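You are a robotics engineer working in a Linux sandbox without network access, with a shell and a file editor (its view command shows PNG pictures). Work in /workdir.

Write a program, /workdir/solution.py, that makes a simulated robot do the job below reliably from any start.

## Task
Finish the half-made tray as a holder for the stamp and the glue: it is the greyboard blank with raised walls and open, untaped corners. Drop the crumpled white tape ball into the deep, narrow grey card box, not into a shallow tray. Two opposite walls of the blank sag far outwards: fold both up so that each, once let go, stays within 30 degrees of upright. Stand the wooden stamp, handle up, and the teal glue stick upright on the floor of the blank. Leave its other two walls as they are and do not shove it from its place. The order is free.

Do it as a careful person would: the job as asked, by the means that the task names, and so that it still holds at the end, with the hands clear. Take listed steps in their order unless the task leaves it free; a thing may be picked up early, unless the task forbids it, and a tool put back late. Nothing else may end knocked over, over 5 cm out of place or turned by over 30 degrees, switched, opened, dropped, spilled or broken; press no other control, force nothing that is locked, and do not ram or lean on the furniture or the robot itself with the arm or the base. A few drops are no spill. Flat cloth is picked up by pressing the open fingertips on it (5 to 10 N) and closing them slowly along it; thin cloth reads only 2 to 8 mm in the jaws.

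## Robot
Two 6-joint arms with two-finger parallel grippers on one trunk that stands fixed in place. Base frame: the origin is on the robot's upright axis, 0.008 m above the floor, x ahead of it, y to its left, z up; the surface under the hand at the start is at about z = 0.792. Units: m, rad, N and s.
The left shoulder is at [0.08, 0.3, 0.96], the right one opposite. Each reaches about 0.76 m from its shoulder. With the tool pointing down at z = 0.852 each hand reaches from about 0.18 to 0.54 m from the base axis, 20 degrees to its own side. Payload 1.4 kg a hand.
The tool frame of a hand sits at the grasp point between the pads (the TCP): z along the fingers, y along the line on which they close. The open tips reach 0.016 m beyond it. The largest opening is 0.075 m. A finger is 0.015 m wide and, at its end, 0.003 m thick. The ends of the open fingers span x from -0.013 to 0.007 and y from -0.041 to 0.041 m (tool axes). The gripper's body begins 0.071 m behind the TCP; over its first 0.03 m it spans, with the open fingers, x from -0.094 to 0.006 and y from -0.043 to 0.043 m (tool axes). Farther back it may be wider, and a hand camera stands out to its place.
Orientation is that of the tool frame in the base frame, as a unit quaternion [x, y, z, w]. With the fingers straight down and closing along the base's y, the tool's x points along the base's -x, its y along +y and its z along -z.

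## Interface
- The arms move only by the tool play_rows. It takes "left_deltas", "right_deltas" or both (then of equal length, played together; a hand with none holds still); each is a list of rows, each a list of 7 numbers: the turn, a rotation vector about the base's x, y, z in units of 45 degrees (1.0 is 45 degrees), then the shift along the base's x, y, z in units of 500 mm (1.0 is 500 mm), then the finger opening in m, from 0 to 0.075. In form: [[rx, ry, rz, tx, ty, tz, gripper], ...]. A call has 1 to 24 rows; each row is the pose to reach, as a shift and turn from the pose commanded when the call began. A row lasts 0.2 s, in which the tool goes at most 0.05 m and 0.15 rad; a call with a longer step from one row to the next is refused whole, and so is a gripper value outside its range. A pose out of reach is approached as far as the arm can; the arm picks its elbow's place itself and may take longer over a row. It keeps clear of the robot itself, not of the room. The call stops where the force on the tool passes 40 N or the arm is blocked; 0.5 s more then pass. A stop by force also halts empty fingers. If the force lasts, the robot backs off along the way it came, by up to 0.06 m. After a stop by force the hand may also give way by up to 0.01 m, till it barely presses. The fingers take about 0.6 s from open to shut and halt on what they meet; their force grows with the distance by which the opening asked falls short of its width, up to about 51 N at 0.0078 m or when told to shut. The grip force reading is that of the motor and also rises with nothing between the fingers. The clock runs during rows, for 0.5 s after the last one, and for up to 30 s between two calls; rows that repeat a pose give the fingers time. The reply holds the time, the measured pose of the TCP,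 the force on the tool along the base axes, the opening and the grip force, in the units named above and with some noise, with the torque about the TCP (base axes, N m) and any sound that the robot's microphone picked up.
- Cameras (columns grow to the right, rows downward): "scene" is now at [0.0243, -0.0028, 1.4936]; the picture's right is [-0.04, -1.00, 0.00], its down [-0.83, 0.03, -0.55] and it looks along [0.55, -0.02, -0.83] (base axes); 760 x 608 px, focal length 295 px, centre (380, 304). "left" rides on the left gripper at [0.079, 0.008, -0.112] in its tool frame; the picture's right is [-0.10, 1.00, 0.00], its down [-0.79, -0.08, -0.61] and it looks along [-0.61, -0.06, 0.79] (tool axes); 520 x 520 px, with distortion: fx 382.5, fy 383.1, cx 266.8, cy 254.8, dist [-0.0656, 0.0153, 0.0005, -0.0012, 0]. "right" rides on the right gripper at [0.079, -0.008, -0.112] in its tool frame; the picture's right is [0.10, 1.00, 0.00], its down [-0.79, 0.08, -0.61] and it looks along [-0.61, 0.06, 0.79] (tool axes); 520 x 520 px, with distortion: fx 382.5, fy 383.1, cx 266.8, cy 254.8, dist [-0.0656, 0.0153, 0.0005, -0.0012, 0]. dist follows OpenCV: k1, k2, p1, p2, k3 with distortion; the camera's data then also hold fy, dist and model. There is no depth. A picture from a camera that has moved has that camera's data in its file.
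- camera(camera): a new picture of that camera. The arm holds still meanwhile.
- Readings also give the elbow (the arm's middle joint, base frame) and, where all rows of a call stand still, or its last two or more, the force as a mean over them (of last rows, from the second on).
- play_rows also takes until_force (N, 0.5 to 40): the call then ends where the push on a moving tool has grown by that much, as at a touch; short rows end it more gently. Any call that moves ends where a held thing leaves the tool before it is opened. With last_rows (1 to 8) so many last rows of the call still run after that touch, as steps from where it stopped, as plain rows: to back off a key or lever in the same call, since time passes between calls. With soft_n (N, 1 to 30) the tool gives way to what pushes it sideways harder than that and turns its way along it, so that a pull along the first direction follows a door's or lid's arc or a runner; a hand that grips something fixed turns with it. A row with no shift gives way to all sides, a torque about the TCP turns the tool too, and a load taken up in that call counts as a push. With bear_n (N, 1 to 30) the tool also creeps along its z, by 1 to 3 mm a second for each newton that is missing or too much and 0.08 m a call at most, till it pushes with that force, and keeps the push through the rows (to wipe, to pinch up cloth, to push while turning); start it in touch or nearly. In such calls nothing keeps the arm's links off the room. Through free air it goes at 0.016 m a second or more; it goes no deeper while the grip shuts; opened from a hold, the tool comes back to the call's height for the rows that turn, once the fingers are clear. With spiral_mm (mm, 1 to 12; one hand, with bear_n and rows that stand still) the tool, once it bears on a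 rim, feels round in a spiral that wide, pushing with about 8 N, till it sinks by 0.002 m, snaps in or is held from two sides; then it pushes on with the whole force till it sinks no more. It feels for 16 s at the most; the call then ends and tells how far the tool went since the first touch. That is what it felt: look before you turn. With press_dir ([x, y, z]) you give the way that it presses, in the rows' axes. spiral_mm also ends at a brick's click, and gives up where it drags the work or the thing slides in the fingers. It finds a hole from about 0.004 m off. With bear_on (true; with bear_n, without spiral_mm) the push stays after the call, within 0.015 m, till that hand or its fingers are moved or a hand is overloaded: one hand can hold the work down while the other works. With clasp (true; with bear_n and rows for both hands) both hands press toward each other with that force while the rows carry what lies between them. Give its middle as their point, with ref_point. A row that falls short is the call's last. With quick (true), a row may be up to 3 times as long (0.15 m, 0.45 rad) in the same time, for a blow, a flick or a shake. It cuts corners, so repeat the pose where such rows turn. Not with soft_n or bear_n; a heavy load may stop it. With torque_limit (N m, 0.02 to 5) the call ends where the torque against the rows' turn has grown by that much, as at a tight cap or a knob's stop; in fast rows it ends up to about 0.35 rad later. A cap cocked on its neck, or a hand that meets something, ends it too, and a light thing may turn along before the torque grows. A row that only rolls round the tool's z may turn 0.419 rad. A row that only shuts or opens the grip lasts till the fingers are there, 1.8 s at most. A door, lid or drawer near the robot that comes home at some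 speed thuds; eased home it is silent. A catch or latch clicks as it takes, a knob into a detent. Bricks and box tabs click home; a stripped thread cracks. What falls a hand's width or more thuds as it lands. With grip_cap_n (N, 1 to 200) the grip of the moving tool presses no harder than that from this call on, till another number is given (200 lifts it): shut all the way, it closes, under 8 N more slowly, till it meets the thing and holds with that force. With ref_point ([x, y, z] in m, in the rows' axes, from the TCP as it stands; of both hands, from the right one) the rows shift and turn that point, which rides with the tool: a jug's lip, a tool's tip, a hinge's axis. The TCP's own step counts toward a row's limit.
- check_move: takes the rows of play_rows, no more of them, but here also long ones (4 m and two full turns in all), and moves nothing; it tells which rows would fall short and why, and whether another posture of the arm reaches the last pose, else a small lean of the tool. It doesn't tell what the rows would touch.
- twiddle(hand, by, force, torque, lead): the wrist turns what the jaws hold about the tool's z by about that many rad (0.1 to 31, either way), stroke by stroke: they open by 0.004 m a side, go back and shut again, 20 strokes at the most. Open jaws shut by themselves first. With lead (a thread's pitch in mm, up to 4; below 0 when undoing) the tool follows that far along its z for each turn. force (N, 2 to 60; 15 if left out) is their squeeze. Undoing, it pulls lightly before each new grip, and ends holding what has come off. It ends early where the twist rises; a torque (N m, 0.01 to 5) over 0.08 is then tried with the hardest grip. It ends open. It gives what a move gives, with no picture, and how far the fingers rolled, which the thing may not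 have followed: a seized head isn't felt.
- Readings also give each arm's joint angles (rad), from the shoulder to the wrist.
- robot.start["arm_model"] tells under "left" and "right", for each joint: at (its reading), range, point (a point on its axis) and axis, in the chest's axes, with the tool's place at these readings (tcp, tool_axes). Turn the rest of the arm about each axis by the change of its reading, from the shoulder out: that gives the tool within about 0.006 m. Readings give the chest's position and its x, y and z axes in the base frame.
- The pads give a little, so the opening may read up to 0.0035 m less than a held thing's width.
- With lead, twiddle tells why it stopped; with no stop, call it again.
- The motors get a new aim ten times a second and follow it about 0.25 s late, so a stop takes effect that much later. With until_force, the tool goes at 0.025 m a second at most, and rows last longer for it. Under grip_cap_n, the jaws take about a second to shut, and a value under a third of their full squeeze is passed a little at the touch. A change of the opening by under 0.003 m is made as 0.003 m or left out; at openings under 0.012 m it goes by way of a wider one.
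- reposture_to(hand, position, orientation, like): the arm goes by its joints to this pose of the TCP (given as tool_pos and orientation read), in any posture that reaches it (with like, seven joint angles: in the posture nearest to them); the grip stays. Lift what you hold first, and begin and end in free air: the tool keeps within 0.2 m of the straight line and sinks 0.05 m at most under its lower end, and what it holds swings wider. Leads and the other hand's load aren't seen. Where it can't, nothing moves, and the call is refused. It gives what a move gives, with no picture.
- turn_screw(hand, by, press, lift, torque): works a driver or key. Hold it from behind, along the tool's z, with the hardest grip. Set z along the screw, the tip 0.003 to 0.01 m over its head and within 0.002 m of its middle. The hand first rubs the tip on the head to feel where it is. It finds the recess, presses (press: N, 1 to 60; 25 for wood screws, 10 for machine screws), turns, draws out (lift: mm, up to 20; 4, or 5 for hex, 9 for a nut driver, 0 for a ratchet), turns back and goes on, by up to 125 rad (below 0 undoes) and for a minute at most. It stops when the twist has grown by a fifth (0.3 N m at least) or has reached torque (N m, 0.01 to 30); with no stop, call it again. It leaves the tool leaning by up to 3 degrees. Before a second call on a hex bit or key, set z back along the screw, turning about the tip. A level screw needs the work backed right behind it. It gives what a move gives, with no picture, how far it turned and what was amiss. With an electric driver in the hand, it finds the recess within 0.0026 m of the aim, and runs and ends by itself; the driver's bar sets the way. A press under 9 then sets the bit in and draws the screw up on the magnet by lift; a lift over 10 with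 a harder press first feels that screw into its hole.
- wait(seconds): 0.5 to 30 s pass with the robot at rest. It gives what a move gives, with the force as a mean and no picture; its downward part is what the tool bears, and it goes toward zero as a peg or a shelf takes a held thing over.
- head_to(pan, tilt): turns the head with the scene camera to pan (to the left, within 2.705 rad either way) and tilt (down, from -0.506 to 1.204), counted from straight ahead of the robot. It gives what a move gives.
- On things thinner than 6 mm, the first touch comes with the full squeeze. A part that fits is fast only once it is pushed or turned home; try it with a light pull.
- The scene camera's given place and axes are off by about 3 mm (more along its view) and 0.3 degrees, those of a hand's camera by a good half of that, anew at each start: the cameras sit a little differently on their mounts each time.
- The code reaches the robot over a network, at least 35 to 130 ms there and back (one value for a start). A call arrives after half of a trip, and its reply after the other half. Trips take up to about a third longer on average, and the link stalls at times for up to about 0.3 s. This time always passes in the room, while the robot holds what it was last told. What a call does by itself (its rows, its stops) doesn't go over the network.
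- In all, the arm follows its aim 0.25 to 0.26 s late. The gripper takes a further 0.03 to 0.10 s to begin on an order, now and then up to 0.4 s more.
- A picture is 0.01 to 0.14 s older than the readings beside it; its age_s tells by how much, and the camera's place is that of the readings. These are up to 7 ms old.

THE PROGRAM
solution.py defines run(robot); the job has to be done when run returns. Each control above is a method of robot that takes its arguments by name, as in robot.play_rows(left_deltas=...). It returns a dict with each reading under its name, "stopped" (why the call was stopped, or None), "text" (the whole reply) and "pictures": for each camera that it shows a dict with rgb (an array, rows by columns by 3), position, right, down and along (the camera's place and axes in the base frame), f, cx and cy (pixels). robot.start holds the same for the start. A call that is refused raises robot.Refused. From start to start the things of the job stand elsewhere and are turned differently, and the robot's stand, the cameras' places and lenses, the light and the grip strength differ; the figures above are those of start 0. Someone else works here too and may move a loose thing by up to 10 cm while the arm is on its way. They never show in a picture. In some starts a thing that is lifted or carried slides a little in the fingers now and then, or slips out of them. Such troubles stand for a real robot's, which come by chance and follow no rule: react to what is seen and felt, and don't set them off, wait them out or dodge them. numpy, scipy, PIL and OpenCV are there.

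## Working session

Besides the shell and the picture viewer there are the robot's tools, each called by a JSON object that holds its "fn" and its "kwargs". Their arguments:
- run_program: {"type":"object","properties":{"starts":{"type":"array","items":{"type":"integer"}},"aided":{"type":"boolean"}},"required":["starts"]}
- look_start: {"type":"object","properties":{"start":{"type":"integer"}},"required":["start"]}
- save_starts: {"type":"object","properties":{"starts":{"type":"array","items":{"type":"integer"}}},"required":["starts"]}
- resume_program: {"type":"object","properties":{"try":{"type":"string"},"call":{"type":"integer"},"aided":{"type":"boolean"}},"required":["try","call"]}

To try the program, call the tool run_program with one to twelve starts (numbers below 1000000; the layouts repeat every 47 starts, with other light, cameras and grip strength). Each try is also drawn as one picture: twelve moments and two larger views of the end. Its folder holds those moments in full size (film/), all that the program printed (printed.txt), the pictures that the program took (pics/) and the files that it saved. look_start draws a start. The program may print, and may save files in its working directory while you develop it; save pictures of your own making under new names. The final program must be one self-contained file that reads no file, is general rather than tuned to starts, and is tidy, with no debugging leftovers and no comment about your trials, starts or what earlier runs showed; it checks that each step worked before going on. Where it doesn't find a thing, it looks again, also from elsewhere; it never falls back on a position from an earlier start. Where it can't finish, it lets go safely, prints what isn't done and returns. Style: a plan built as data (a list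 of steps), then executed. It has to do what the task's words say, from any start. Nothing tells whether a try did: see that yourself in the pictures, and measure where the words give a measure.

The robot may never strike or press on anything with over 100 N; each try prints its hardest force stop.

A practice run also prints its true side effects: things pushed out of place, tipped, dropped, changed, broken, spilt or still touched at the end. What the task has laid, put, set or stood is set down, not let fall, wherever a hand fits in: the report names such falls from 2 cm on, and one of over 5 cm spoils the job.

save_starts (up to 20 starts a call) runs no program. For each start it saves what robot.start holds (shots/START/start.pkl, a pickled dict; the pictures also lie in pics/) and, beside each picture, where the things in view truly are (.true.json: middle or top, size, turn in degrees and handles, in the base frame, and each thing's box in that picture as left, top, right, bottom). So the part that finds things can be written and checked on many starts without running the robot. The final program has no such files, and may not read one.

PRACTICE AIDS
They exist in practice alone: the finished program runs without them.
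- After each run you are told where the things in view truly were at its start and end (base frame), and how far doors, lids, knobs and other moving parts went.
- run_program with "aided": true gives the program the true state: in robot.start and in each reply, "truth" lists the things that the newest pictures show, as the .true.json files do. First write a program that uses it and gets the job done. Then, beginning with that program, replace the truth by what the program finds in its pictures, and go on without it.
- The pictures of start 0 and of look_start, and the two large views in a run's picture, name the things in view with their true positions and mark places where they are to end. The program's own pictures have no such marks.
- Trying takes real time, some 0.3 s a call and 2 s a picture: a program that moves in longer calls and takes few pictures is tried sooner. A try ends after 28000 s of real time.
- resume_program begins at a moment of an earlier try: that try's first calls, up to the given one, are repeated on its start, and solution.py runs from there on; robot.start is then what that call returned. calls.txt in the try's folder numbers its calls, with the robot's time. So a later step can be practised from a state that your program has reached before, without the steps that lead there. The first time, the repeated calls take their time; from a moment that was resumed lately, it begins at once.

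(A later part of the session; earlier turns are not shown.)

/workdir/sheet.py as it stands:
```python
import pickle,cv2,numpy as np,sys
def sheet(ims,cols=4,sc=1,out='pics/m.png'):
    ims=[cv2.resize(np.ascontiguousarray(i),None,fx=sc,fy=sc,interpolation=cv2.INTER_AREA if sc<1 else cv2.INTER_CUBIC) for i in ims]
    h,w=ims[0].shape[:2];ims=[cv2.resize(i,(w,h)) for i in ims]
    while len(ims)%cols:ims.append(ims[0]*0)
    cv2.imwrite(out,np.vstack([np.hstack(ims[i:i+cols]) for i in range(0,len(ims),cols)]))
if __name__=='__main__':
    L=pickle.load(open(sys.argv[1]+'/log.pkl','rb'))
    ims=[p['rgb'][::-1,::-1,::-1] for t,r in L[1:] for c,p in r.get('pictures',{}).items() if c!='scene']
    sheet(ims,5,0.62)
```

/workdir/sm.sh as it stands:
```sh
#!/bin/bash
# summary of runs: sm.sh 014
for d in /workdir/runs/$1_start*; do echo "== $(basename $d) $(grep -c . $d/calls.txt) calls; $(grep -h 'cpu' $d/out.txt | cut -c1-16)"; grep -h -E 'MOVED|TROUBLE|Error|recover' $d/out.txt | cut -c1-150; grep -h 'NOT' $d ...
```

{"fn": "run_program", "kwargs": {"starts": [2,4,5,7,8,10,11,12], "aided": true}}

```text
start 2: the program ran to its end; ended at 178 s after 105 calls; force stops 0; side effects: none; picture: runs/014_start2/film.png
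truly, at the start (base frame, m): crumpled tape ball middle [0.597, 0.044, 0.831], turned -83.0 degrees; deep card box middle [0.605, 0.259, 0.838], turned -115.0 degrees; blank wall middle [0.601, -0.019, 0.819], turned to 39.2 degrees (shut 0.0, open 90.0); blank wall middle [0.591, 0.106, 0.819], turned to 39.2 degrees (shut 0.0, open 90.0); lot stamp middle [0.637, -0.122, 0.845], turned -50.0 degrees; greyboard blank middle [0.596, 0.044, 0.808], turned -85.0 degrees; glue stick middle [0.584, 0.351, 0.856], turned 154.0 degrees; cream card strip middle [0.507, 0.468, 0.808], turned -83.0 degrees; cream card strip middle [0.495, 0.492, 0.809], turned -83.0 degrees; cream card strip middle [0.563, 0.523, 0.808], turned -83.0 degrees; white card strip middle [0.517, 0.566, 0.809], turned -83.0 degrees; blank wall middle [0.542, 0.039, 0.825], turned to 73.1 degrees (shut 0.0, open 90.0); tape roll middle [0.701, -0.36, 0.88], turned to -0.0 degrees (shut 0.0, open 360.0); tape dispenser middle [0.704, -0.392, 0.855], turned -83.0 degrees; tape strip end middle [0.71, -0.441, 0.891], turned -83.0 degrees; tape strip middle [0.714, -0.471, 0.891], turned -83.0 degrees
truly, at the end (base frame, m): crumpled tape ball middle [0.604, 0.262, 0.831], turned -86.0 degrees; deep card box middle [0.605, 0.259, 0.838], turned -115.0 degrees; blank wall middle [0.611, -0.01, 0.826], turned to 76.2 degrees (shut 0.0, open 90.0); blank wall middle [0.6, 0.097, 0.826], turned to 78.1 degrees (shut 0.0, open 90.0); lot stamp middle [0.602, 0.019, 0.847], turned 7.0 degrees; greyboard blank middle [0.605, 0.044, 0.808], turned -84.0 degrees; glue stick middle [0.58, 0.06, 0.858], turned 131.0 degrees; grey card tray middle [0.258, -0.566, 0.684], turned 19.0 degrees; white card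 strip middle [0.397, 0.593, 0.808], turned -83.0 degrees; grey card tray middle [0.317, -0.636, 0.658], turned -92.0 degrees; grey card tray middle [0.282, -0.617, 0.638], turned 53.0 degrees; grey card tray middle [0.196, -0.689, 0.672], turned -153.0 degrees; grey card tray middle [0.319, -0.713, 0.693], turned -132.0 degrees; grey card tray middle [0.426, 0.67, 0.826], turned -175.0 degrees; cream card strip middle [0.43, 0.676, 0.81], turned 168.0 degrees; grey card tray middle [0.31, -0.603, 0.595], turned 73.0 degrees
truly, parts that move: blank wall turns from 0 (shut) to 90 (open) degrees: 39.2 at the start, 39.1 to 39.2 on the way, 39.1 at the end; blank wall turns from 0 (shut) to 90 (open) degrees: 39.2 at the start, 39.1 to 42.5 on the way, 42.5 at the end; blank wall turns from 0 (shut) to 90 (open) degrees: 73.1 at the start, 73.1 to 73.2 on the way, 73.2 at the end; tape roll turns from 0 (shut) to 360 (open) degrees: -0 at the start, -0 to -0 on the way, -0 at the end; blank wall turns from 0 (shut) to 90 (open) degrees: 73.1 at the start, 73.1 to 73.2 on the way, 73.2 at the end; blank wall turns from 0 (shut) to 90 (open) degrees: 0 at the start, 0 to 0 on the way, 0 at the end; blank wall turns from 0 (shut) to 90 (open) degrees: 0 at the start, 0 to 0 on the way, 0 at the end; blank wall turns from 0 (shut) to 90 (open) degrees: -0.1 at the start, -0.1 to -0.1 on the way, -0.1 at the end
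Done: the tape ball is in the deep box
Done: the blank's right wall stays up
Done: the blank's left wall stays up
Done: the stamp stands in the blank
Done: the glue stick stands in the blank

start 4: the program ran to its end; ended at 159 s after 87 calls; force stops 0; side effects: none; picture: runs/014_start4/film.png
truly, at the start (base frame, m): crumpled tape ball middle [0.55, -0.102, 0.819], turned -93.0 degrees; deep card box middle [0.661, 0.095, 0.825], turned 160.0 degrees; blank wall middle [0.543, -0.165, 0.807], turned to 39.2 degrees (shut 0.0, open 90.0); blank wall middle [0.554, -0.04, 0.807], turned to 39.2 degrees (shut 0.0, open 90.0); lot stamp middle [0.618, -0.199, 0.832], turned 45.0 degrees; greyboard blank middle [0.549, -0.102, 0.796], turned -95.0 degrees; glue stick middle [0.46, 0.125, 0.843], turned 123.0 degrees; cream card strip middle [0.525, 0.357, 0.797], turned -93.0 degrees; cream card strip middle [0.533, 0.331, 0.796], turned -93.0 degrees; white card strip middle [0.446, 0.473, 0.796], turned -93.0 degrees; cream card strip middle [0.597, 0.376, 0.796], turned -93.0 degrees; blank wall middle [0.494, -0.097, 0.813], turned to 73.1 degrees (shut 0.0, open 90.0); grey card tray middle [0.487, 0.544, 0.813], turned 175.0 degrees; cream card strip middle [0.493, 0.549, 0.798], turned 158.0 degrees; tape roll middle [0.583, -0.518, 0.867], turned to -0.0 degrees (shut 0.0, open 360.0); blank wall middle [0.603, -0.107, 0.813], turned to 73.1 degrees (shut 0.0, open 90.0)
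truly, at the end (base frame, m): crumpled tape ball middle [0.668, 0.098, 0.819], turned -84.0 degrees; deep card box middle [0.661, 0.095, 0.825], turned 160.0 degrees; blank wall middle [0.552, -0.16, 0.807], turned to 38.4 degrees (shut 0.0, open 90.0); blank wall middle [0.563, -0.044, 0.813], turned to 74.6 degrees (shut 0.0, open 90.0); lot stamp middle [0.55, -0.121, 0.834], turned -5.0 degrees; greyboard blank middle [0.558, -0.098, 0.796], turned -95.0 degrees; glue stick middle [0.582, -0.075, 0.845], turned 111.0 degrees; white card strip middle [0.446, 0.473, 0.796], turned -93.0 degrees; grey card tray middle [0.111, -0.646, 0.672], turned 9.0 degrees; grey card tray middle [0.487, 0.544, 0.813], turned 175.0 degrees; tape roll middle [0.583, -0.518, 0.867], turned to -0.0 degrees (shut 0.0, open 360.0); tape strip end middle [0.579, -0.599, 0.878], turned -93.0 degrees; cream card strip middle [0.493, 0.549, 0.798], turned 158.0 degrees; tape strip middle [0.577, -0.629, 0.878], turned -93.0 degrees; tape dispenser middle [0.581, -0.55, 0.842], turned -93.0 degrees; grey card tray middle [0.158, -0.724, 0.645], turned -102.0 degrees
truly, parts that move: blank wall turns from 0 (shut) to 90 (open) degrees: 39.2 at the start, 38.5 to 39.2 on the way, 38.5 at the end; blank wall turns from 0 (shut) to 90 (open) degrees: 39.2 at the start, 36.3 to 39.2 on the way, 36.3 at the end; blank wall turns from 0 (shut) to 90 (open) degrees: 73.1 at the start, 73.1 to 73.2 on the way, 73.2 at the end; tape roll turns from 0 (shut) to 360 (open) degrees: -0 at the start, -0 to -0 on the way, -0 at the end; blank wall turns from 0 (shut) to 90 (open) degrees: 73.1 at the start, 73.1 to 73.2 on the way, 73.2 at the end; blank wall turns from 0 (shut) to 90 (open) degrees: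 0 at the start, 0 to 0 on the way, 0 at the end; blank wall turns from 0 (shut) to 90 (open) degrees: 0 at the start, 0 to 0 on the way, 0 at the end; blank wall turns from 0 (shut) to 90 (open) degrees: -0.1 at the start, -0.1 to -0.1 on the way, -0.1 at the end
Done: the tape ball is in the deep box
NOT done: the blank's right wall stays up
Done: the blank's left wall stays up
Done: the stamp stands in the blank
Done: the glue stick stands in the blank

start 5: the program ran to its end; ended at 189 s after 109 calls; force stops 0; side effects: none; picture: runs/014_start5/film.png
truly, at the start (base frame, m): crumpled tape ball middle [0.569, -0.008, 0.823], turned -90.0 degrees; deep card box middle [0.612, 0.227, 0.829], turned 3.0 degrees; blank wall middle [0.565, -0.071, 0.811], turned to 39.2 degrees (shut 0.0, open 90.0); blank wall middle [0.57, 0.054, 0.811], turned to 39.2 degrees (shut 0.0, open 90.0); lot stamp middle [0.657, -0.152, 0.837], turned -111.0 degrees; greyboard blank middle [0.568, -0.008, 0.8], turned -92.0 degrees; glue stick middle [0.601, 0.115, 0.848], turned -83.0 degrees; cream card strip middle [0.522, 0.449, 0.801], turned -90.0 degrees; tape roll middle [0.622, -0.422, 0.871], turned to -0.0 degrees (shut 0.0, open 360.0); cream card strip middle [0.593, 0.471, 0.8], turned -90.0 degrees; white card strip middle [0.437, 0.561, 0.8], turned -90.0 degrees; white card strip middle [0.553, 0.52, 0.801], turned -90.0 degrees; tape dispenser middle [0.622, -0.454, 0.846], turned -90.0 degrees; blank wall middle [0.513, -0.006, 0.817], turned to 73.1 degrees (shut 0.0, open 90.0); grey card tray middle [0.753, 0.33, 0.82], turned -117.0 degrees; blank wall middle [0.622, -0.011, 0.817], turned to 73.1 degrees (shut 0.0, open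 90.0)
truly, at the end (base frame, m): crumpled tape ball middle [0.612, 0.232, 0.823], turned -117.0 degrees; deep card box middle [0.609, 0.227, 0.829], turned 3.0 degrees; blank wall middle [0.576, -0.051, 0.817], turned to 75.0 degrees (shut 0.0, open 90.0); blank wall middle [0.579, 0.057, 0.817], turned to 75.0 degrees (shut 0.0, open 90.0); lot stamp middle [0.575, -0.015, 0.838], turned -171.0 degrees; greyboard blank middle [0.577, 0.003, 0.8], turned -92.0 degrees; glue stick middle [0.559, 0.026, 0.849], turned -95.0 degrees; grey card tray middle [0.157, -0.573, 0.676], turned 12.0 degrees; white card strip middle [0.437, 0.561, 0.8], turned -90.0 degrees; grey card tray middle [0.208, -0.649, 0.65], turned -99.0 degrees; grey card tray middle [0.2, -0.726, 0.685], turned -139.0 degrees; grey card tray middle [0.176, -0.626, 0.63], turned 46.0 degrees; grey card tray middle [0.081, -0.687, 0.664], turned -160.0 degrees; grey card tray middle [0.475, 0.634, 0.817], turned 178.0 degrees; cream card strip middle [0.48, 0.639, 0.802], turned 161.0 degrees; grey card tray middle [0.021, -0.764, 0.672], turned 125.0 degrees
truly, parts that move: blank wall turns from 0 (shut) to 90 (open) degrees: 39.2 at the start, 39.2 to 39.2 on the way, 39.2 at the end; blank wall turns from 0 (shut) to 90 (open) degrees: 39.2 at the start, 39.1 to 39.2 on the way, 39.1 at the end; tape roll turns from 0 (shut) to 360 (open) degrees: -0 at the start, -0 to -0 on the way, -0 at the end; blank wall turns from 0 (shut) to 90 (open) degrees: 73.1 at the start, 73.1 to 73.2 on the way, 73.2 at the end; blank wall turns from 0 (shut) to 90 (open) degrees: 73.1 at the start, 73.1 to 73.2 on the way, 73.2 at the end; blank wall turns from 0 (shut) to 90 (open) degrees: 0 at the start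, 0 to 0 on the way, 0 at the end; blank wall turns from 0 (shut) to 90 (open) degrees: 0 at the start, 0 to 0 on the way, 0 at the end; blank wall turns from 0 (shut) to 90 (open) degrees: -0.1 at the start, -0.1 to -0.1 on the way, -0.1 at the end
Done: the tape ball is in the deep box
Done: the blank's right wall stays up
Done: the blank's left wall stays up
Done: the stamp stands in the blank
Done: the glue stick stands in the blank

start 7: the program ran to its end; ended at 179 s after 105 calls; force stops 0; side effects: none; picture: runs/014_start7/film.png
truly, at the start (base frame, m): crumpled tape ball middle [0.594, -0.137, 0.831], turned -95.0 degrees; deep card box middle [0.658, 0.019, 0.837], turned -24.0 degrees; blank wall middle [0.586, -0.199, 0.819], turned to 39.2 degrees (shut 0.0, open 90.0); blank wall middle [0.602, -0.075, 0.819], turned to 39.2 degrees (shut 0.0, open 90.0); lot stamp middle [0.667, -0.254, 0.845], turned 163.0 degrees; greyboard blank middle [0.594, -0.137, 0.808], turned -97.0 degrees; glue stick middle [0.502, 0.154, 0.856], turned 69.0 degrees; white card strip middle [0.513, 0.441, 0.808], turned -95.0 degrees; cream card strip middle [0.587, 0.322, 0.809], turned -95.0 degrees; cream card strip middle [0.594, 0.297, 0.808], turned -95.0 degrees; blank wall middle [0.539, -0.13, 0.825], turned to 73.1 degrees (shut 0.0, open 90.0); grey card tray middle [0.556, 0.511, 0.826], turned 173.0 degrees; cream card strip middle [0.66, 0.339, 0.808], turned -95.0 degrees; cream card strip middle [0.562, 0.515, 0.81], turned 156.0 degrees; blank wall middle [0.648, -0.144, 0.825], turned to 73.1 degrees (shut 0.0, open 90.0); tape dispenser middle [0.609, -0.586, 0.855], turned -95.0 degrees
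truly, at the end (base frame, m): crumpled tape ball middle [0.669, 0.018, 0.831], turned -101.0 degrees; deep card box middle [0.654, 0.015, 0.837], turned -28.0 degrees; blank wall middle [0.598, -0.184, 0.825], turned to 74.9 degrees (shut 0.0, open 90.0); blank wall middle [0.612, -0.078, 0.826], turned to 78.3 degrees (shut 0.0, open 90.0); lot stamp middle [0.597, -0.155, 0.846], turned 174.0 degrees; greyboard blank middle [0.605, -0.13, 0.808], turned -97.0 degrees; glue stick middle [0.634, -0.112, 0.857], turned 47.0 degrees; grey card tray middle [0.136, -0.664, 0.684], turned 7.0 degrees; white card strip middle [0.513, 0.441, 0.808], turned -95.0 degrees; grey card tray middle [0.556, 0.511, 0.826], turned 173.0 degrees; tape roll middle [0.612, -0.554, 0.88], turned to -0.0 degrees (shut 0.0, open 360.0); cream card strip middle [0.562, 0.515, 0.81], turned 156.0 degrees; grey card tray middle [0.18, -0.744, 0.658], turned -104.0 degrees; grey card tray middle [0.15, -0.718, 0.638], turned 41.0 degrees; tape strip end middle [0.605, -0.635, 0.89], turned -95.0 degrees; tape dispenser middle [0.609, -0.586, 0.855], turned -95.0 degrees
truly, parts that move: blank wall turns from 0 (shut) to 90 (open) degrees: 39.2 at the start, 39 to 39.2 on the way, 39 at the end; blank wall turns from 0 (shut) to 90 (open) degrees: 39.2 at the start, 39 to 39.2 on the way, 39 at the end; blank wall turns from 0 (shut) to 90 (open) degrees: 73.1 at the start, 73.1 to 73.2 on the way, 73.2 at the end; blank wall turns from 0 (shut) to 90 (open) degrees: 73.1 at the start, 73.1 to 73.2 on the way, 73.2 at the end; tape roll turns from 0 (shut) to 360 (open) degrees: -0 at the start, -0 to -0 on the way, -0 at the end; blank wall turns from 0 (shut) to 90 (open) degrees: 0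 at the start, 0 to 0 on the way, 0 at the end; blank wall turns from 0 (shut) to 90 (open) degrees: -0.1 at the start, -0.1 to -0.1 on the way, -0.1 at the end; blank wall turns from 0 (shut) to 90 (open) degrees: 0 at the start, 0 to 0 on the way, 0 at the end
Done: the tape ball is in the deep box
Done: the blank's right wall stays up
Done: the blank's left wall stays up
Done: the stamp stands in the blank
Done: the glue stick stands in the blank

start 8: the program ran to its end; ended at 177 s after 103 calls; force stops 0; side effects: none; picture: runs/014_start8/film.png
truly, at the start (base frame, m): crumpled tape ball middle [0.586, -0.109, 0.828], turned -96.0 degrees; deep card box middle [0.668, 0.161, 0.834], turned -85.0 degrees; blank wall middle [0.576, -0.171, 0.816], turned to 39.2 degrees (shut 0.0, open 90.0); blank wall middle [0.593, -0.047, 0.816], turned to 39.2 degrees (shut 0.0, open 90.0); lot stamp middle [0.663, -0.142, 0.842], turned 54.0 degrees; greyboard blank middle [0.585, -0.109, 0.805], turned -98.0 degrees; glue stick middle [0.506, 0.041, 0.853], turned -80.0 degrees; cream card strip middle [0.584, 0.351, 0.806], turned -96.0 degrees; cream card strip middle [0.591, 0.325, 0.805], turned -96.0 degrees; white card strip middle [0.511, 0.471, 0.805], turned -96.0 degrees; blank wall middle [0.53, -0.101, 0.822], turned to 73.1 degrees (shut 0.0, open 90.0); white card strip middle [0.622, 0.418, 0.806], turned -96.0 degrees; cream card strip middle [0.657, 0.366, 0.805], turned -96.0 degrees; grey card tray middle [0.556, 0.54, 0.822], turned 172.0 degrees; tape roll middle [0.598, -0.526, 0.876], turned to -0.0 degrees (shut 0.0, open 360.0); cream card strip middle [0.562, 0.544, 0.807], turned 155.0 degrees
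truly, at the end (base frame, m): crumpled tape ball middle [0.67, 0.165, 0.828], turned -70.0 degrees; deep card box middle [0.668, 0.161, 0.834], turned -85.0 degrees; blank wall middle [0.572, -0.157, 0.822], turned to 75.2 degrees (shut 0.0, open 90.0); blank wall middle [0.592, -0.052, 0.822], turned to 77.2 degrees (shut 0.0, open 90.0); lot stamp middle [0.573, -0.12, 0.843], turned 0.0 degrees; greyboard blank middle [0.582, -0.104, 0.805], turned -101.0 degrees; glue stick middle [0.608, -0.086, 0.854], turned -123.0 degrees; grey card tray middle [0.121, -0.63, 0.681], turned 6.0 degrees; grey card tray middle [0.163, -0.71, 0.655], turned -105.0 degrees; grey card tray middle [0.134, -0.684, 0.635], turned 40.0 degrees; white card strip middle [0.511, 0.471, 0.805], turned -96.0 degrees; grey card tray middle [0.148, -0.786, 0.69], turned -145.0 degrees; grey card tray middle [0.034, -0.736, 0.669], turned -166.0 degrees; tape strip end middle [0.59, -0.607, 0.887], turned -96.0 degrees; grey card tray middle [0.556, 0.54, 0.822], turned 172.0 degrees; tape roll middle [0.598, -0.526, 0.876], turned to -0.0 degrees (shut 0.0, open 360.0)
truly, parts that move: blank wall turns from 0 (shut) to 90 (open) degrees: 39.2 at the start, 38.5 to 39.2 on the way, 38.5 at the end; blank wall turns from 0 (shut) to 90 (open) degrees: 39.2 at the start, 38.4 to 39.2 on the way, 38.4 at the end; blank wall turns from 0 (shut) to 90 (open) degrees: 73.1 at the start, 73.1 to 73.2 on the way, 73.2 at the end; tape roll turns from 0 (shut) to 360 (open) degrees: -0 at the start, -0 to -0 on the way, -0 at the end; blank wall turns from 0 (shut) to 90 (open) degrees: 73.1 at the start, 73.1 to 73.2 on the way, 73.2 at the end; blank wall turns from 0 (shut) to 90 (open) degrees: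 0 at the start, 0 to 0 on the way, 0 at the end; blank wall turns from 0 (shut) to 90 (open) degrees: 0 at the start, 0 to 0 on the way, 0 at the end; blank wall turns from 0 (shut) to 90 (open) degrees: -0.1 at the start, -0.1 to -0.1 on the way, -0.1 at the end
Done: the tape ball is in the deep box
Done: the blank's right wall stays up
Done: the blank's left wall stays up
Done: the stamp stands in the blank
Done: the glue stick stands in the blank

start 10: the program ran to its end; ended at 168 s after 95 calls; force stops 0; side effects: none; picture: runs/014_start10/film.png
truly, at the start (base frame, m): crumpled tape ball middle [0.582, -0.035, 0.83], turned -91.0 degrees; deep card box middle [0.627, 0.147, 0.836], turned 131.0 degrees; blank wall middle [0.578, -0.097, 0.818], turned to 39.2 degrees (shut 0.0, open 90.0); blank wall middle [0.585, 0.028, 0.818], turned to 39.2 degrees (shut 0.0, open 90.0); lot stamp middle [0.735, -0.212, 0.843], turned -18.0 degrees; greyboard blank middle [0.581, -0.035, 0.807], turned -93.0 degrees; glue stick middle [0.464, 0.168, 0.854], turned -104.0 degrees; cream card strip middle [0.55, 0.398, 0.806], turned -91.0 degrees; cream card strip middle [0.542, 0.423, 0.808], turned -91.0 degrees; white card strip middle [0.459, 0.536, 0.806], turned -91.0 degrees; white card strip middle [0.574, 0.494, 0.807], turned -91.0 degrees; tape roll middle [0.63, -0.449, 0.878], turned to -0.0 degrees (shut 0.0, open 360.0); tape dispenser middle [0.629, -0.481, 0.853], turned -91.0 degrees; blank wall middle [0.527, -0.032, 0.824], turned to 73.1 degrees (shut 0.0, open 90.0); grey card tray middle [0.498, 0.609, 0.824], turned 177.0 degrees; blank wall middle [0.636, -0.038, 0.824], turned to 73.1 degrees (shut 0.0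, open 90.0)
truly, at the end (base frame, m): crumpled tape ball middle [0.621, 0.153, 0.83], turned -39.0 degrees; deep card box middle [0.625, 0.148, 0.836], turned 132.0 degrees; blank wall middle [0.587, -0.095, 0.817], turned to 38.0 degrees (shut 0.0, open 90.0); blank wall middle [0.595, 0.021, 0.824], turned to 76.5 degrees (shut 0.0, open 90.0); lot stamp middle [0.584, -0.057, 0.845], turned -2.0 degrees; greyboard blank middle [0.591, -0.032, 0.807], turned -94.0 degrees; glue stick middle [0.574, -0.014, 0.856], turned -129.0 degrees; white card strip middle [0.459, 0.536, 0.806], turned -91.0 degrees; grey card tray middle [0.163, -0.593, 0.683], turned 11.0 degrees; grey card tray middle [0.498, 0.609, 0.824], turned 177.0 degrees; cream card strip middle [0.503, 0.614, 0.809], turned 160.0 degrees; grey card tray middle [0.212, -0.67, 0.656], turned -100.0 degrees; cream card strip middle [0.542, 0.423, 0.808], turned -91.0 degrees; grey card tray middle [0.18, -0.646, 0.637], turned 45.0 degrees; cream card strip middle [0.55, 0.398, 0.806], turned -91.0 degrees; grey card tray middle [0.203, -0.747, 0.691], turned -140.0 degrees
truly, parts that move: blank wall turns from 0 (shut) to 90 (open) degrees: 39.2 at the start, 39 to 39.2 on the way, 39 at the end; blank wall turns from 0 (shut) to 90 (open) degrees: 39.2 at the start, 38.8 to 39.2 on the way, 38.8 at the end; tape roll turns from 0 (shut) to 360 (open) degrees: -0 at the start, -0 to -0 on the way, -0 at the end; blank wall turns from 0 (shut) to 90 (open) degrees: 73.1 at the start, 73.1 to 73.2 on the way, 73.2 at the end; blank wall turns from 0 (shut) to 90 (open) degrees: 73.1 at the start, 73.1 to 73.2 on the way, 73.2 at the end; blank wall turns from 0 (shut) to 90 (open) degrees: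 0 at the start, 0 to 0 on the way, 0 at the end; blank wall turns from 0 (shut) to 90 (open) degrees: 0 at the start, 0 to 0 on the way, 0 at the end; blank wall turns from 0 (shut) to 90 (open) degrees: -0.1 at the start, -0.1 to -0.1 on the way, -0.1 at the end
Done: the tape ball is in the deep box
NOT done: the blank's right wall stays up
Done: the blank's left wall stays up
Done: the stamp stands in the blank
Done: the glue stick stands in the blank

start 11: the program ran to its end; ended at 223 s after 124 calls; force stops 0; side effects: none; picture: runs/014_start11/film.png
truly, at the start (base frame, m): crumpled tape ball middle [0.567, -0.073, 0.815], turned -96.0 degrees; deep card box middle [0.636, 0.194, 0.822], turned -55.0 degrees; blank wall middle [0.557, -0.135, 0.803], turned to 39.2 degrees (shut 0.0, open 90.0); blank wall middle [0.574, -0.011, 0.803], turned to 39.2 degrees (shut 0.0, open 90.0); lot stamp middle [0.676, -0.222, 0.829], turned -124.0 degrees; greyboard blank middle [0.566, -0.073, 0.792], turned -98.0 degrees; glue stick middle [0.471, 0.165, 0.84], turned 131.0 degrees; cream card strip middle [0.569, 0.361, 0.792], turned -96.0 degrees; cream card strip middle [0.563, 0.387, 0.793], turned -96.0 degrees; white card strip middle [0.489, 0.506, 0.792], turned -96.0 degrees; tape roll middle [0.581, -0.49, 0.864], turned to -0.0 degrees (shut 0.0, open 360.0); white card strip middle [0.6, 0.455, 0.793], turned -96.0 degrees; blank wall middle [0.511, -0.065, 0.809], turned to 73.1 degrees (shut 0.0, open 90.0); cream card strip middle [0.635, 0.403, 0.792], turned -96.0 degrees; tape dispenser middle [0.578, -0.522, 0.839], turned -96.0 degrees; grey card tray middle [0.533, 0.576, 0.81], turned 172.0 degrees
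truly, at the end (base frame, m): crumpled tape ball middle [0.639, 0.21, 0.815], turned -32.0 degrees; deep card box middle [0.637, 0.195, 0.822], turned -55.0 degrees; blank wall middle [0.571, -0.116, 0.809], turned to 75.3 degrees (shut 0.0, open 90.0); blank wall middle [0.58, -0.009, 0.81], turned to 76.8 degrees (shut 0.0, open 90.0); lot stamp middle [0.569, -0.084, 0.831], turned 176.0 degrees; greyboard blank middle [0.575, -0.063, 0.792], turned -95.0 degrees; glue stick middle [0.599, -0.036, 0.842], turned 115.0 degrees; grey card tray middle [0.105, -0.596, 0.668], turned 6.0 degrees; tape strip end middle [0.573, -0.571, 0.875], turned -96.0 degrees; grey card tray middle [0.148, -0.677, 0.642], turned -104.0 degrees; tape strip middle [0.57, -0.6, 0.875], turned -96.0 degrees; tape roll middle [0.581, -0.49, 0.864], turned to -0.0 degrees (shut 0.0, open 360.0); tape dispenser middle [0.578, -0.522, 0.839], turned -96.0 degrees; white card strip middle [0.489, 0.506, 0.792], turned -96.0 degrees; grey card tray middle [0.133, -0.753, 0.677], turned -145.0 degrees; grey card tray middle [0.018, -0.703, 0.656], turned -165.0 degrees
truly, parts that move: blank wall turns from 0 (shut) to 90 (open) degrees: 39.2 at the start, 38.8 to 39.2 on the way, 38.8 at the end; blank wall turns from 0 (shut) to 90 (open) degrees: 39.2 at the start, 38.8 to 39.2 on the way, 38.8 at the end; tape roll turns from 0 (shut) to 360 (open) degrees: -0 at the start, -0 to -0 on the way, -0 at the end; blank wall turns from 0 (shut) to 90 (open) degrees: 73.1 at the start, 73.1 to 73.2 on the way, 73.2 at the end; blank wall turns from 0 (shut) to 90 (open) degrees: 73.1 at the start, 73.1 to 73.2 on the way, 73.2 at the end; blank wall turns from 0 (shut) to 90 (open) degrees: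 0 at the start, 0 to 0 on the way, 0 at the end; blank wall turns from 0 (shut) to 90 (open) degrees: 0 at the start, 0 to 0 on the way, 0 at the end; blank wall turns from 0 (shut) to 90 (open) degrees: -0.1 at the start, -0.1 to -0.1 on the way, -0.1 at the end
Trouble: the right arm stopped: stopped in row 4 (right hand): the held thing left the tool; the commanded pose is now the measured one.
Done: the tape ball is in the deep box
Done: the blank's right wall stays up
Done: the blank's left wall stays up
Done: the stamp stands in the blank
Done: the glue stick stands in the blank

start 12: the program ran to its end; ended at 170 s after 92 calls; force stops 0; side effects: none; picture: runs/014_start12/film.png
truly, at the start (base frame, m): crumpled tape ball middle [0.634, -0.025, 0.829], turned -87.0 degrees; deep card box middle [0.627, 0.139, 0.835], turned 126.0 degrees; blank wall middle [0.634, -0.088, 0.817], turned to 39.2 degrees (shut 0.0, open 90.0); blank wall middle [0.632, 0.037, 0.817], turned to 39.2 degrees (shut 0.0, open 90.0); lot stamp middle [0.685, -0.166, 0.842], turned 46.0 degrees; greyboard blank middle [0.633, -0.025, 0.806], turned -89.0 degrees; glue stick middle [0.51, 0.073, 0.853], turned 161.0 degrees; cream card strip middle [0.571, 0.404, 0.805], turned -87.0 degrees; cream card strip middle [0.561, 0.428, 0.807], turned -87.0 degrees; white card strip middle [0.47, 0.536, 0.805], turned -87.0 degrees; white card strip middle [0.588, 0.501, 0.806], turned -87.0 degrees; grey card tray middle [0.504, 0.611, 0.823], turned -179.0 degrees; blank wall middle [0.578, -0.026, 0.823], turned to 73.1 degrees (shut 0.0, open 90.0); tape roll middle [0.711, -0.436, 0.877], turned to -0.0 degrees (shut 0.0, open 360.0); tape dispenser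 middle [0.712, -0.467, 0.852], turned -87.0 degrees; grey card tray middle [0.798, 0.323, 0.825], turned -114.0 degrees
truly, at the end (base frame, m): crumpled tape ball middle [0.618, 0.145, 0.829], turned -58.0 degrees; deep card box middle [0.625, 0.141, 0.835], turned 127.0 degrees; blank wall middle [0.634, -0.086, 0.823], turned to 75.3 degrees (shut 0.0, open 90.0); blank wall middle [0.633, 0.031, 0.816], turned to 37.9 degrees (shut 0.0, open 90.0); lot stamp middle [0.631, -0.045, 0.844], turned 2.0 degrees; greyboard blank middle [0.634, -0.032, 0.806], turned -90.0 degrees; glue stick middle [0.614, -0.013, 0.855], turned 157.0 degrees; grey card tray middle [0.255, -0.612, 0.682], turned 15.0 degrees; grey card tray middle [0.124, -0.641, 0.661], turned 30.0 degrees; white card strip middle [0.47, 0.536, 0.805], turned -87.0 degrees; grey card tray middle [0.186, -0.73, 0.669], turned -157.0 degrees; grey card tray middle [0.276, -0.664, 0.636], turned 49.0 degrees; grey card tray middle [0.31, -0.685, 0.655], turned -96.0 degrees; grey card tray middle [0.181, -0.613, 0.62], turned -51.0 degrees; grey card tray middle [0.504, 0.611, 0.823], turned -179.0 degrees; grey card tray middle [0.306, -0.762, 0.69], turned -136.0 degrees
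truly, parts that move: blank wall turns from 0 (shut) to 90 (open) degrees: 39.2 at the start, 38.8 to 39.2 on the way, 38.8 at the end; blank wall turns from 0 (shut) to 90 (open) degrees: 39.2 at the start, 38.8 to 39.2 on the way, 38.8 at the end; blank wall turns from 0 (shut) to 90 (open) degrees: 73.1 at the start, 73.1 to 73.2 on the way, 73.2 at the end; tape roll turns from 0 (shut) to 360 (open) degrees: -0 at the start, -0 to -0 on the way, -0 at the end; blank wall turns from 0 (shut) to 90 (open) degrees: 73.1 at the start, 73.1 to 73.2 on the way, 73.2 at the end; blank wall turns from 0 (shut) to 90 (open) degrees: 0 at the start, 0 to 0 on the way, 0 at the end; blank wall turns from 0 (shut) to 90 (open) degrees: 0 at the start, 0 to 0 on the way, 0 at the end; blank wall turns from 0 (shut) to 90 (open) degrees: -0.1 at the start, -0.1 to -0.1 on the way, -0.1 at the end
Done: the tape ball is in the deep box
Done: the blank's right wall stays up
NOT done: the blank's left wall stays up
Done: the stamp stands in the blank
Done: the glue stick stands in the blank
```

```bash
cd /workdir && ./sm.sh 014; for s in 4 10 12; do echo; grep -E 'find blank|^\[[0-9]+\] (fold|survey|pick)' runs/014_start$s/out.txt | cut -c1-150 | sed -n '1,22p' | grep -A1 -E 'survey' | grep find; done
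```

```text
== 014_start10 95 calls; [95] cpu 46.3060
[23] MOVED crumpled tape ball [  0.   1. -44.] yaw 0.0 tilt 0
NOT done: the blank's right wall stays up
== 014_start11 124 calls; [124] cpu 51.806
[15] MOVED crumpled tape ball [7. 9. 1.] yaw 1.0 tilt 1
[24] MOVED crumpled tape ball [ -3.   4. -41.] yaw -13.0 tilt 0
[38] TROUBLE the right arm stopped: stopped in row 4 (right hand): the held thing left the tool; the commanded pose is now the measured one
[38] recover
[53] MOVED greyboard blank [ 4. -9.  0.] yaw -1.0 tilt 0
[72] MOVED greyboard blank [7. 8. 0.] yaw 2.0 tilt 0
== 014_start12 92 calls; [92] cpu 45.3782
[24] MOVED crumpled tape ball [ -4.  -1. -39.] yaw 3.0 tilt 0
[78] MOVED glue stick [4. 4. 2.] yaw 1.0 tilt 1
NOT done: the blank's left wall stays up
== 014_start2 105 calls; [105] cpu 37.140
[24] MOVED crumpled tape ball [ -3.   2. -45.] yaw 3.0 tilt 0
[39] MOVED greyboard blank [ 1. -6.  1.] yaw 0.0 tilt 1
[56] MOVED greyboard blank [ 7. -1.  0.] yaw 0.0 tilt 0
== 014_start4 87 calls; [87] cpu 43.0294
[23] MOVED crumpled tape ball [ 11.  -5. -50.] yaw -1.0 tilt 0
[37] MOVED greyboard blank [8. 6. 0.] yaw 0.0 tilt 0
NOT done: the blank's right wall stays up
== 014_start5 109 calls; [109] cpu 46.023
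[24] MOVED crumpled tape ball [  1.   6. -43.] yaw 5.0 tilt 0
[59] MOVED greyboard blank [4. 5. 2.] yaw 2.0 tilt 3
== 014_start7 105 calls; [105] cpu 48.798
[13] MOVED crumpled tape ball [ 3. -6.  0.] yaw 0.0 tilt 0
[22] MOVED crumpled tape ball [ 14.   8. -37.] yaw -9.0 tilt 0
[23] MOVED crumpled tape ball [-4. -8.  0.] yaw -4.0 tilt 0
[23] MOVED deep card box [-4. -6.  0.] yaw -5.0 tilt 0
[53] MOVED greyboard blank [ 6. 13.  0.] yaw 0.0 tilt 0
== 014_start8 103 calls; [103] cpu 43.175
[24] MOVED crumpled tape ball [  1.   0. -35.] yaw 0.0 tilt 0
[55] MOVED greyboard blank [2. 7. 0.] yaw 0.0 tilt 0

[5]   find blank x440 0.60 at [ 543.5 -103.3  816.8] moved [118.2  -7.1   0. ] lean 0 [73. 39. 73. 39.] err [-5.5 -1.3  4. ] tilt 0 7.9s
[26]   find blank x13 0.62 at [ 546.2 -106.1  817. ] moved [-0.1 -0.7  0. ] lean 0 [ 72.6  39.3  72.6 100. ] err [-2.8 -4.1  4.3] tilt 0 0.2s
[45]   find blank x13 0.65 at [ 554.  -100.9  817. ] moved [-3.1 -4.2  0. ] lean 0 [72.2 76.  73.1 96. ] err [-3.  -2.9  4.3] tilt 0 0.2s
[67]   find blank x13 0.59 at [ 554.7 -100.4  817. ] moved [-1.7 -6.4  0. ] lean 0 [72.5 76.  73.3 36.9] err [-3.3 -2.4  4.3] tilt 0 0.2s

[5]   find blank x836 0.59 at [589.5 -30.2 816.8] moved [375.9 273.4   0. ] lean 0 [73. 39. 73. 39.] err [ 8.5  4.8 -7. ] tilt 0 10.4s
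[26]   find blank x13 0.65 at [584.2 -37.8 825.6] moved [-1.  -0.8  0. ] lean 0 [72.6 39.3 72.7 88. ] err [ 3.2 -2.8  1.9] tilt 0 0.2s
[45]   find blank x13 0.67 at [587.4 -37.7 825.6] moved [0.9 0.3 0. ] lean 0 [72.3 76.2 72.7 37. ] err [ 3.4 -3.7  1.9] tilt 0 0.2s
[73]   find blank x13 0.63 at [594.  -36.4 825.6] moved [ 2.  -8.2  0. ] lean 0 [72.  73.7 73.1 37.4] err [ 3.  -4.4  1.9] tilt 0 0.2s

[5]   find blank x440 0.63 at [631.5 -26.9 816.8] moved [213.   62.1   0. ] lean 0 [73. 39. 73. 39.] err [-1.5 -1.9 -6. ] tilt 0 8.4s
[27]   find blank x13 0.65 at [633.7 -28.6 824.7] moved [0.4 1.1 0. ] lean 0 [72.7 39.3 73.2 39.3] err [ 0.7 -3.6  1.9] tilt 0 0.2s
[46]   find blank x13 0.71 at [633.1 -35.3 824.7] moved [-2.3 -8.5  0. ] lean 0 [72.7 88.  73.  74.6] err [ 1.1 -3.3  1.9] tilt 0 0.2s
```

```bash
cd /workdir && cat > fl.sh <<'E'
#!/bin/bash
# fold rows of a run folder
awk '/\] fold /{f=1;print} /\] survey/{f=0} f&&/rows/&&!/open 0.07/{print} f&&/find blank x1 /{print}' $1/out.txt | sed -E 's/ +/ /g; s/ t [0-9.]+//; s/, 7[0-9]\.[0-9], 7[0-9]\.[0-9](, -?0\.[0-9])*\]/]/; s/rows //; s/moved.*err/err/' | cut -c1-150
E
chmod +x fl.sh; ./fl.sh runs/014_start11; ./fl.sh runs/014_start7
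```

```text
[27] fold 3
[29] find blank x1 0.63 at [567.3 -73. 817.2] err [1.3 0. 8.4] tilt 0 0.2s
[32] right 4 [ 566.8 -137.2 857.2] open 0.05 0.0 F [-6.0, -2.9, 1.2] true [566. -73. 792.] y-98 t0 [38.8, 38.8]
[33] find blank x1 0.54 at [567.2 -74.8 817.2] err [ 1.2 -1.8 8.4] tilt 0 0.2s
[34] right 2 [ 565.8 -138.2 853.8] open 0.036 0.1 F [-5.3, -0.9, 0.2] true [566. -73. 792.] y-98 t0 [38.8, 38.8]
[35] right 2 [ 564.1 -138.3 837.9] open 0.036 0.0 F [0.6, 0.9, 1.8] true [566. -73. 792.] y-98 t0 [38.8, 38.8]
[36] right 4 [ 564.4 -139.3 813.2] open 0.036 0.1 F [3.6, 2.3, 2.3] true [566. -73. 792.] y-98 t0 [38.8, 38.8]
[37] right 2 [ 564.2 -138.6 812.5] open 0.0226 3.3 F [1.4, 1.0, 2.4] true [566. -73. 792.] y-98 t0 [38.0, 38.8]
[38] right 6 [ 568.3 -135.9 824.1] open 0.0162 0.1 F [2.8, 1.7, -0.9] stopped in row 4 (right hand): the held thing left the tool; the commanded pose 
[39] right 2 [ 567.8 -135.7 823. ] open 0.0362 0.1 F [4.1, 1.0, -0.2] true [568. -69. 792.] y-96 t0 [41.5, 38.6]
[40] right 4 [ 537. -131.7 873.9] open 0.0362 0.1 F [6.0, 1.3, -1.8] true [568. -69. 792.] y-96 t0 [41.5, 38.6]
[41] right 15 [ 211.7 -505. 998.3] open 0.0362 0.1 F [2.1, -1.7, 1.1] true [568. -69. 792.] y-96 t0 [41.5, 38.6]
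[42] fold 3
[45] right 4 [ 563.9 -135.7 860.3] open 0.05 0.0 F [-9.8, -3.7, -0.7] true [568. -69. 792.] y-96 t0 [41.5, 38.6]
[46] find blank x1 0.61 at [569.7 -71.2 817.2] err [ 1.7 -2.2 8.4] tilt 0 0.2s
[47] right 2 [ 565.5 -135.4 859.3] open 0.036 0.0 F [-5.2, -2.5, -0.5] true [568. -69. 792.] y-96 t0 [41.5, 38.6]
[48] right 2 [ 570.8 -133.9 842.1] open 0.036 0.0 F [-3.2, -1.4, 1.1] true [568. -69. 792.] y-96 t0 [41.5, 38.6]
[49] right 5 [ 568.2 -134.7 816.7] open 0.036 0.0 F [-4.7, -1.2, 1.9] true [568. -69. 792.] y-96 t0 [41.5, 38.6]
[50] right 1 [ 568.9 -134.6 816.1] open 0.036 0.0 F [-8.4, -2.5, 0.1] true [568. -69. 792.] y-96 t0 [41.5, 38.6]
[51] right 1 [ 571.1 -133.4 817.5] open 0.036 0.1 F [4.1, 1.6, 0.3] true [568. -69. 792.] y-96 t0 [41.5, 38.6]
[52] right 2 [ 570.7 -133.6 816.7] open 0.022 0.0 F [1.1, 1.2, 1.1] true [568. -66. 792.] y-96 t0 [41.6, 38.5]
[53] right 3 [ 574.6 -125.1 828.4] open 0.0013 5.6 F [-5.2, -3.6, 0.9] true [572. -75. 792.] y-97 t0 [89.2, 38.4]
[54] right 2 [ 574.6 -125.1 828.4] open 0.0013 5.4 F [-5.9, -3.0, 0.8] true [572. -75. 792.] y-97 t0 [89.1, 38.4]
[55] right 3 [ 572.3 -124.1 829.5] open 0.0013 5.2 F [-4.2, -2.5, 0.9] true [569. -74. 793.] y-96 t1 [89.5, 38.4]
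[56] right 2 [ 568. -125.8 826.3] open 0.0279 0.1 F [-7.6, -3.4, -0.5] true [569. -74. 792.] y-96 t0 [75.7, 38.3]
[57] right 3 [ 570.2 -125.8 862.4] open 0.0279 0.0 F [-3.8, -1.4, -2.5] true [569. -74. 792.] y-96 t0 [75.7, 38.3]
[61] fold 1
[64] left 3 [563.2 -17.1 866.1] open 0.057 0.0 F [-8.6, 5.1, 2.0] true [569. -74. 792.] y-96 t0 [75.7, 38.3]
[65] find blank x1 0.72 at [568.7 -81.2 817.2] err [-0.3 -7.2 8.4] tilt 0 0.2s
[66] left 2 [563.4 -16.6 863.7] open 0.036 0.1 F [1.6, -1.4, 1.4] true [569. -74. 792.] y-96 t0 [75.7, 38.3]
[67] left 2 [559. -13.9 848.4] open 0.036 0.0 F [4.0, -2.7, -0.6] true [569. -74. 792.] y-96 t0 [75.7, 38.3]
[68] left 6 [560.5 -15.3 826. ] open 0.036 0.1 F [-0.3, 0.0, 1.3] true [569. -74. 792.] y-96 t0 [75.7, 38.3]
[69] left 1 [561. -15.3 826.7] open 0.036 0.2 F [0.7, -1.9, 0.0] true [569. -74. 792.] y-96 t0 [75.7, 38.3]
[70] left 1 [561.2 -16.1 826.4] open 0.036 0.1 F [-4.0, 3.2, -0.1] true [569. -74. 792.] y-96 t0 [75.7, 38.2]
[71] left 2 [562.6 -17.4 827.8] open 0.0222 1.4 F [2.5, -2.6, 1.8] true [570. -70. 792.] y-97 t0 [75.6, 39.8]
[72] left 4 [564.1 -26.3 839.4] open 0.0006 55.8 F [-5.6, 4.6, 2.7] true [577. -62. 792.] y-95 t0 [75.3, 90.4]
[73] left 2 [564. -26.4 839.5] open 0.0006 56.0 F [-5.7, 5.4, 1.3] true [577. -62. 792.] y-95 t0 [75.3, 90.3]
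[74] left 3 [564.4 -24.6 840.7] open 0.0006 56.0 F [5.2, -3.9, -0.3] true [576. -61. 793.] y-95 t0 [75.3, 90.5]
[75] left 1 [561.3 -23.6 839.1] open 0.0275 0.0 F [-3.4, 3.8, -1.0] true [575. -63. 792.] y-95 t0 [75.3, 76.8]
[76] left 3 [561.7 -24.8 870.7] open 0.0275 0.0 F [-0.3, 0.0, -2.3] true [575. -63. 792.] y-95 t0 [75.3, 76.8]
[25] fold 3
[28] right 4 [ 592.4 -205.5 875.8] open 0.057 0.1 F [-12.1, -1.9, -1.9] true [ 594. -137. 808.] y-97 t0 [39.0, 39.0]
[29] find blank x1 0.53 at [ 596.9 -138.6 824.2] err [ 2.9 -1.6 -0.5] tilt 0 0.2s
[30] right 2 [ 593.2 -205.3 875.7] open 0.036 0.0 F [-3.5, -0.8, 0.3] true [ 594. -137. 808.] y-97 t0 [39.0, 39.0]
[31] right 2 [ 590.1 -204.3 856.1] open 0.036 0.2 F [-3.3, -0.6, 0.4] true [ 594. -137. 808.] y-97 t0 [39.0, 39.0]
[32] right 4 [ 590.8 -204.4 830.6] open 0.036 0.1 F [1.0, -0.3, 2.6] true [ 594. -137. 808.] y-97 t0 [39.0, 39.0]
[33] right 2 [ 591.2 -204. 831.2] open 0.0222 1.4 F [-3.5, -0.9, 1.8] true [ 594. -140. 808.] y-97 t0 [35.7, 38.8]
[34] right 4 [ 598.6 -190.4 848.7] open 0.0003 57.3 F [3.5, 0.3, 2.9] true [ 599. -142. 808.] y-98 t0 [89.0, 38.3]
[35] right 2 [ 598.6 -190.7 848.5] open 0.0003 57.6 F [-1.2, -1.2, 3.1] true [ 599. -142. 808.] y-98 t0 [89.0, 38.3]
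[36] right 3 [ 599. -193.2 848.8] open 0.0003 58.2 F [-9.9, -2.7, -0.6] true [ 599. -142. 809.] y-98 t0 [89.2, 38.3]
[37] right 2 [ 593.2 -193.4 844. ] open 0.0279 0.1 F [-3.1, -1.3, -1.1] true [ 600. -141. 808.] y-97 t0 [75.0, 38.2]
[38] right 3 [ 593.5 -194. 876.7] open 0.0279 0.1 F [3.1, 0.9, -2.6] true [ 600. -141. 808.] y-97 t0 [75.0, 38.2]
[42] fold 1
[45] right 4 [597.5 -73.8 873.8] open 0.0501 0.0 F [-11.2, -6.9, -0.9] true [ 600. -141. 808.] y-97 t0 [75.0, 38.2]
[46] find blank x1 0.69 at [ 600. -138. 824.2] err [-0. 3. -0.5] tilt 0 0.2s
[47] right 2 [599.9 -73.1 875.9] open 0.036 0.1 F [1.5, 1.3, 1.8] true [ 600. -141. 808.] y-97 t0 [75.0, 38.2]
[48] right 2 [594.3 -70.6 856.4] open 0.036 0.0 F [1.2, 1.2, 1.8] true [ 600. -141. 808.] y-97 t0 [75.0, 38.2]
[49] right 4 [594.3 -72.1 829.9] open 0.036 0.2 F [-2.1, -1.8, 2.3] true [ 600. -141. 808.] y-97 t0 [75.0, 38.2]
[50] right 1 [594.8 -70.5 832.7] open 0.036 0.0 F [-7.6, -3.4, 0.0] true [ 600. -141. 808.] y-97 t0 [75.0, 38.2]
[51] right 1 [597.5 -70.4 834.3] open 0.036 0.0 F [-2.6, -1.7, 1.3] true [ 600. -141. 808.] y-97 t0 [75.0, 38.2]
[52] right 2 [597.6 -70.7 834.2] open 0.0219 0.2 F [-3.4, -2.0, 1.1] true [ 600. -141. 808.] y-97 t0 [75.0, 38.1]
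[53] right 4 [602.1 -77.2 853.1] open 0.0003 58.0 F [5.9, 4.5, 1.7] true [ 606. -128. 808.] y-97 t0 [75.0, 91.0]
[54] right 2 [602.2 -77.2 853. ] open 0.0003 57.9 F [4.4, 4.0, 2.5] true [ 606. -128. 808.] y-97 t0 [75.0, 90.9]
[55] right 4 [601.6 -77.7 853.1] open 0.0003 58.2 F [-4.5, -3.2, 1.5] true [ 605. -128. 809.] y-97 t1 [75.0, 90.9]
[56] right 2 [594.6 -79.1 847.7] open 0.0279 0.1 F [5.0, 2.9, 0.0] true [ 605. -130. 808.] y-97 t0 [74.9, 78.4]
[57] right 3 [593.7 -80.8 877. ] open 0.0279 0.0 F [0.5, 0.3, -3.7] true [ 605. -130. 808.] y-97 t0 [74.9, 78.4]
```

```bash
cd /workdir && cat > lg.sh <<'E'
#!/bin/bash
# lg.sh RUN from to
awk -v a=$2 -v b=$3 '{n=substr($1,2)+0} n>=a&&n<=b' $1/out.txt | sed -E 's/ +/ /g; s/ t [0-9.]+//; s/, 7[0-9]\.[0-9], 7[0-9]\.[0-9](, -?0\.[0-9])*\]/]/; s/rows //; s/ [0-9.]+s$//; s/ F \[[^]]*\]//' | grep -v -E 'choose|chose' | cut -c1-${4:-170}
E
chmod +x lg.sh; ./lg.sh runs/014_start11 5 16; OMP_NUM_THREADS=1 python3 show.py runs/014_start11 7 9 11
```

```text
[5] find blank x308 0.63 at [557.5 -69.4 816.8] moved [ 76.1 -35.1 0. ] lean 0 [73. 39. 73. 39.] err [-8.5 3.6 8. ] tilt 0
[5] find box x224 0.51 at [622.1 192.9 830. ] moved [140.7 227.2 0. ] lean 0 err [-13.9 -1.1 8. ] tilt 0
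[5] find stamp x812 0.63 at [ 666.8 -215. 837.5] moved [ 185.3 -180.7 0. ] lean 0 err [-9.2 7. 8.5] tilt 0
[5] find glue x336 0.54 at [463.9 165.4 848.5] moved [-17.6 199.7 0. ] lean 0 err [-7.1 0.4 8.5] tilt 0
[5] find ball x1 0.52 at [558.4 -67.8 822. ] moved [0.8 1.7 0. ] lean 0 err [-8.6 5.2 7. ] tilt 0
[5] pick ball 
[6] left 23 [486.8 -44.6 934.8] open 0.075 0.1 true [567. -73. 815.] y-96 t0 
[6] measure left
[7] find blank x1 0.53 at [559.6 -80.6 817.2] moved [ 2. -11.2 0.4] lean 0 [72.7 39.7 72.7 41.7] err [-6.4 -7.6 8.4] tilt 0
[7] arm [-0.3 1.8 -0. ] [ 0.7 6.1 -1.6] table 800.4
[8] left 4 [502. -31.4 936.8] open 0.075 0.2 true [567. -73. 815.] y-96 t0 
[8] look left ball
[9] find ball x1 0.38 at [567.7 -76.6 822.4] moved [7.3 2.4 0. ] lean 0 err [ 0.7 -3.6 7.4] tilt 0
[9] find blank x1 0.63 at [568.8 -78.4 817.2] moved [9.2 2.2 0. ] lean 0 [72.6 40.8 72.7 35. ] err [ 2.8 -5.4 8.4] tilt 0
[9] arm [-0.5 1.7 0.2] [ 1.1 5.5 -1.9] table 800.4
[10] left 4 [531.4 -50.4 863.7] open 0.075 0.0 true [567. -73. 815.] y-96 t0 
[10] look left ball
[11] find ball x1 0.21 at [578.2 -92.1 822.4] moved [ 10.4 -15.5 0. ] lean 0 err [ 11.2 -19.1 7.4] tilt 0
[11] find blank x1 0.72 at [568.2 -82.9 817.2] moved [-0.6 -4.5 0. ] lean 0 [72.5 39.2 73.2 36.7] err [ 2.2 -9.9 8.4] tilt 0
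[11] find stamp x1 0.53 at [ 673.2 -220.4 837.9] moved [4.4 5.7 0. ] lean 0 err [-2.8 1.6 8.9] tilt 0
[11] arm [-0.6 1.7 -4.8] [ 1.4 4.1 -2.2] table 800.4
[12] left 4 [566.6 -77.8 831. ] open 0.075 0.1 true [567. -73. 815.] y-96 t0 
[13] left 1 [567.8 -76.7 831. ] open 0.075 0.0 true [567. -73. 815.] y-96 t0 
[14] left 1 [567.3 -79. 830. ] open 0.075 0.0 true [567. -73. 815.] y-96 t0 
[15] MOVED crumpled tape ball [7. 9. 1.] yaw 1.0 tilt 1
[15] left 2 [568.4 -78.4 830.7] open 0.0454 6.8 true [574. -64. 816.] y-95 t1 
[16] left 4 [568.8 -78. 878.1] open 0.0396 12.6 true [574. -65. 862.] y-96 t2 
[16] put left box 
```

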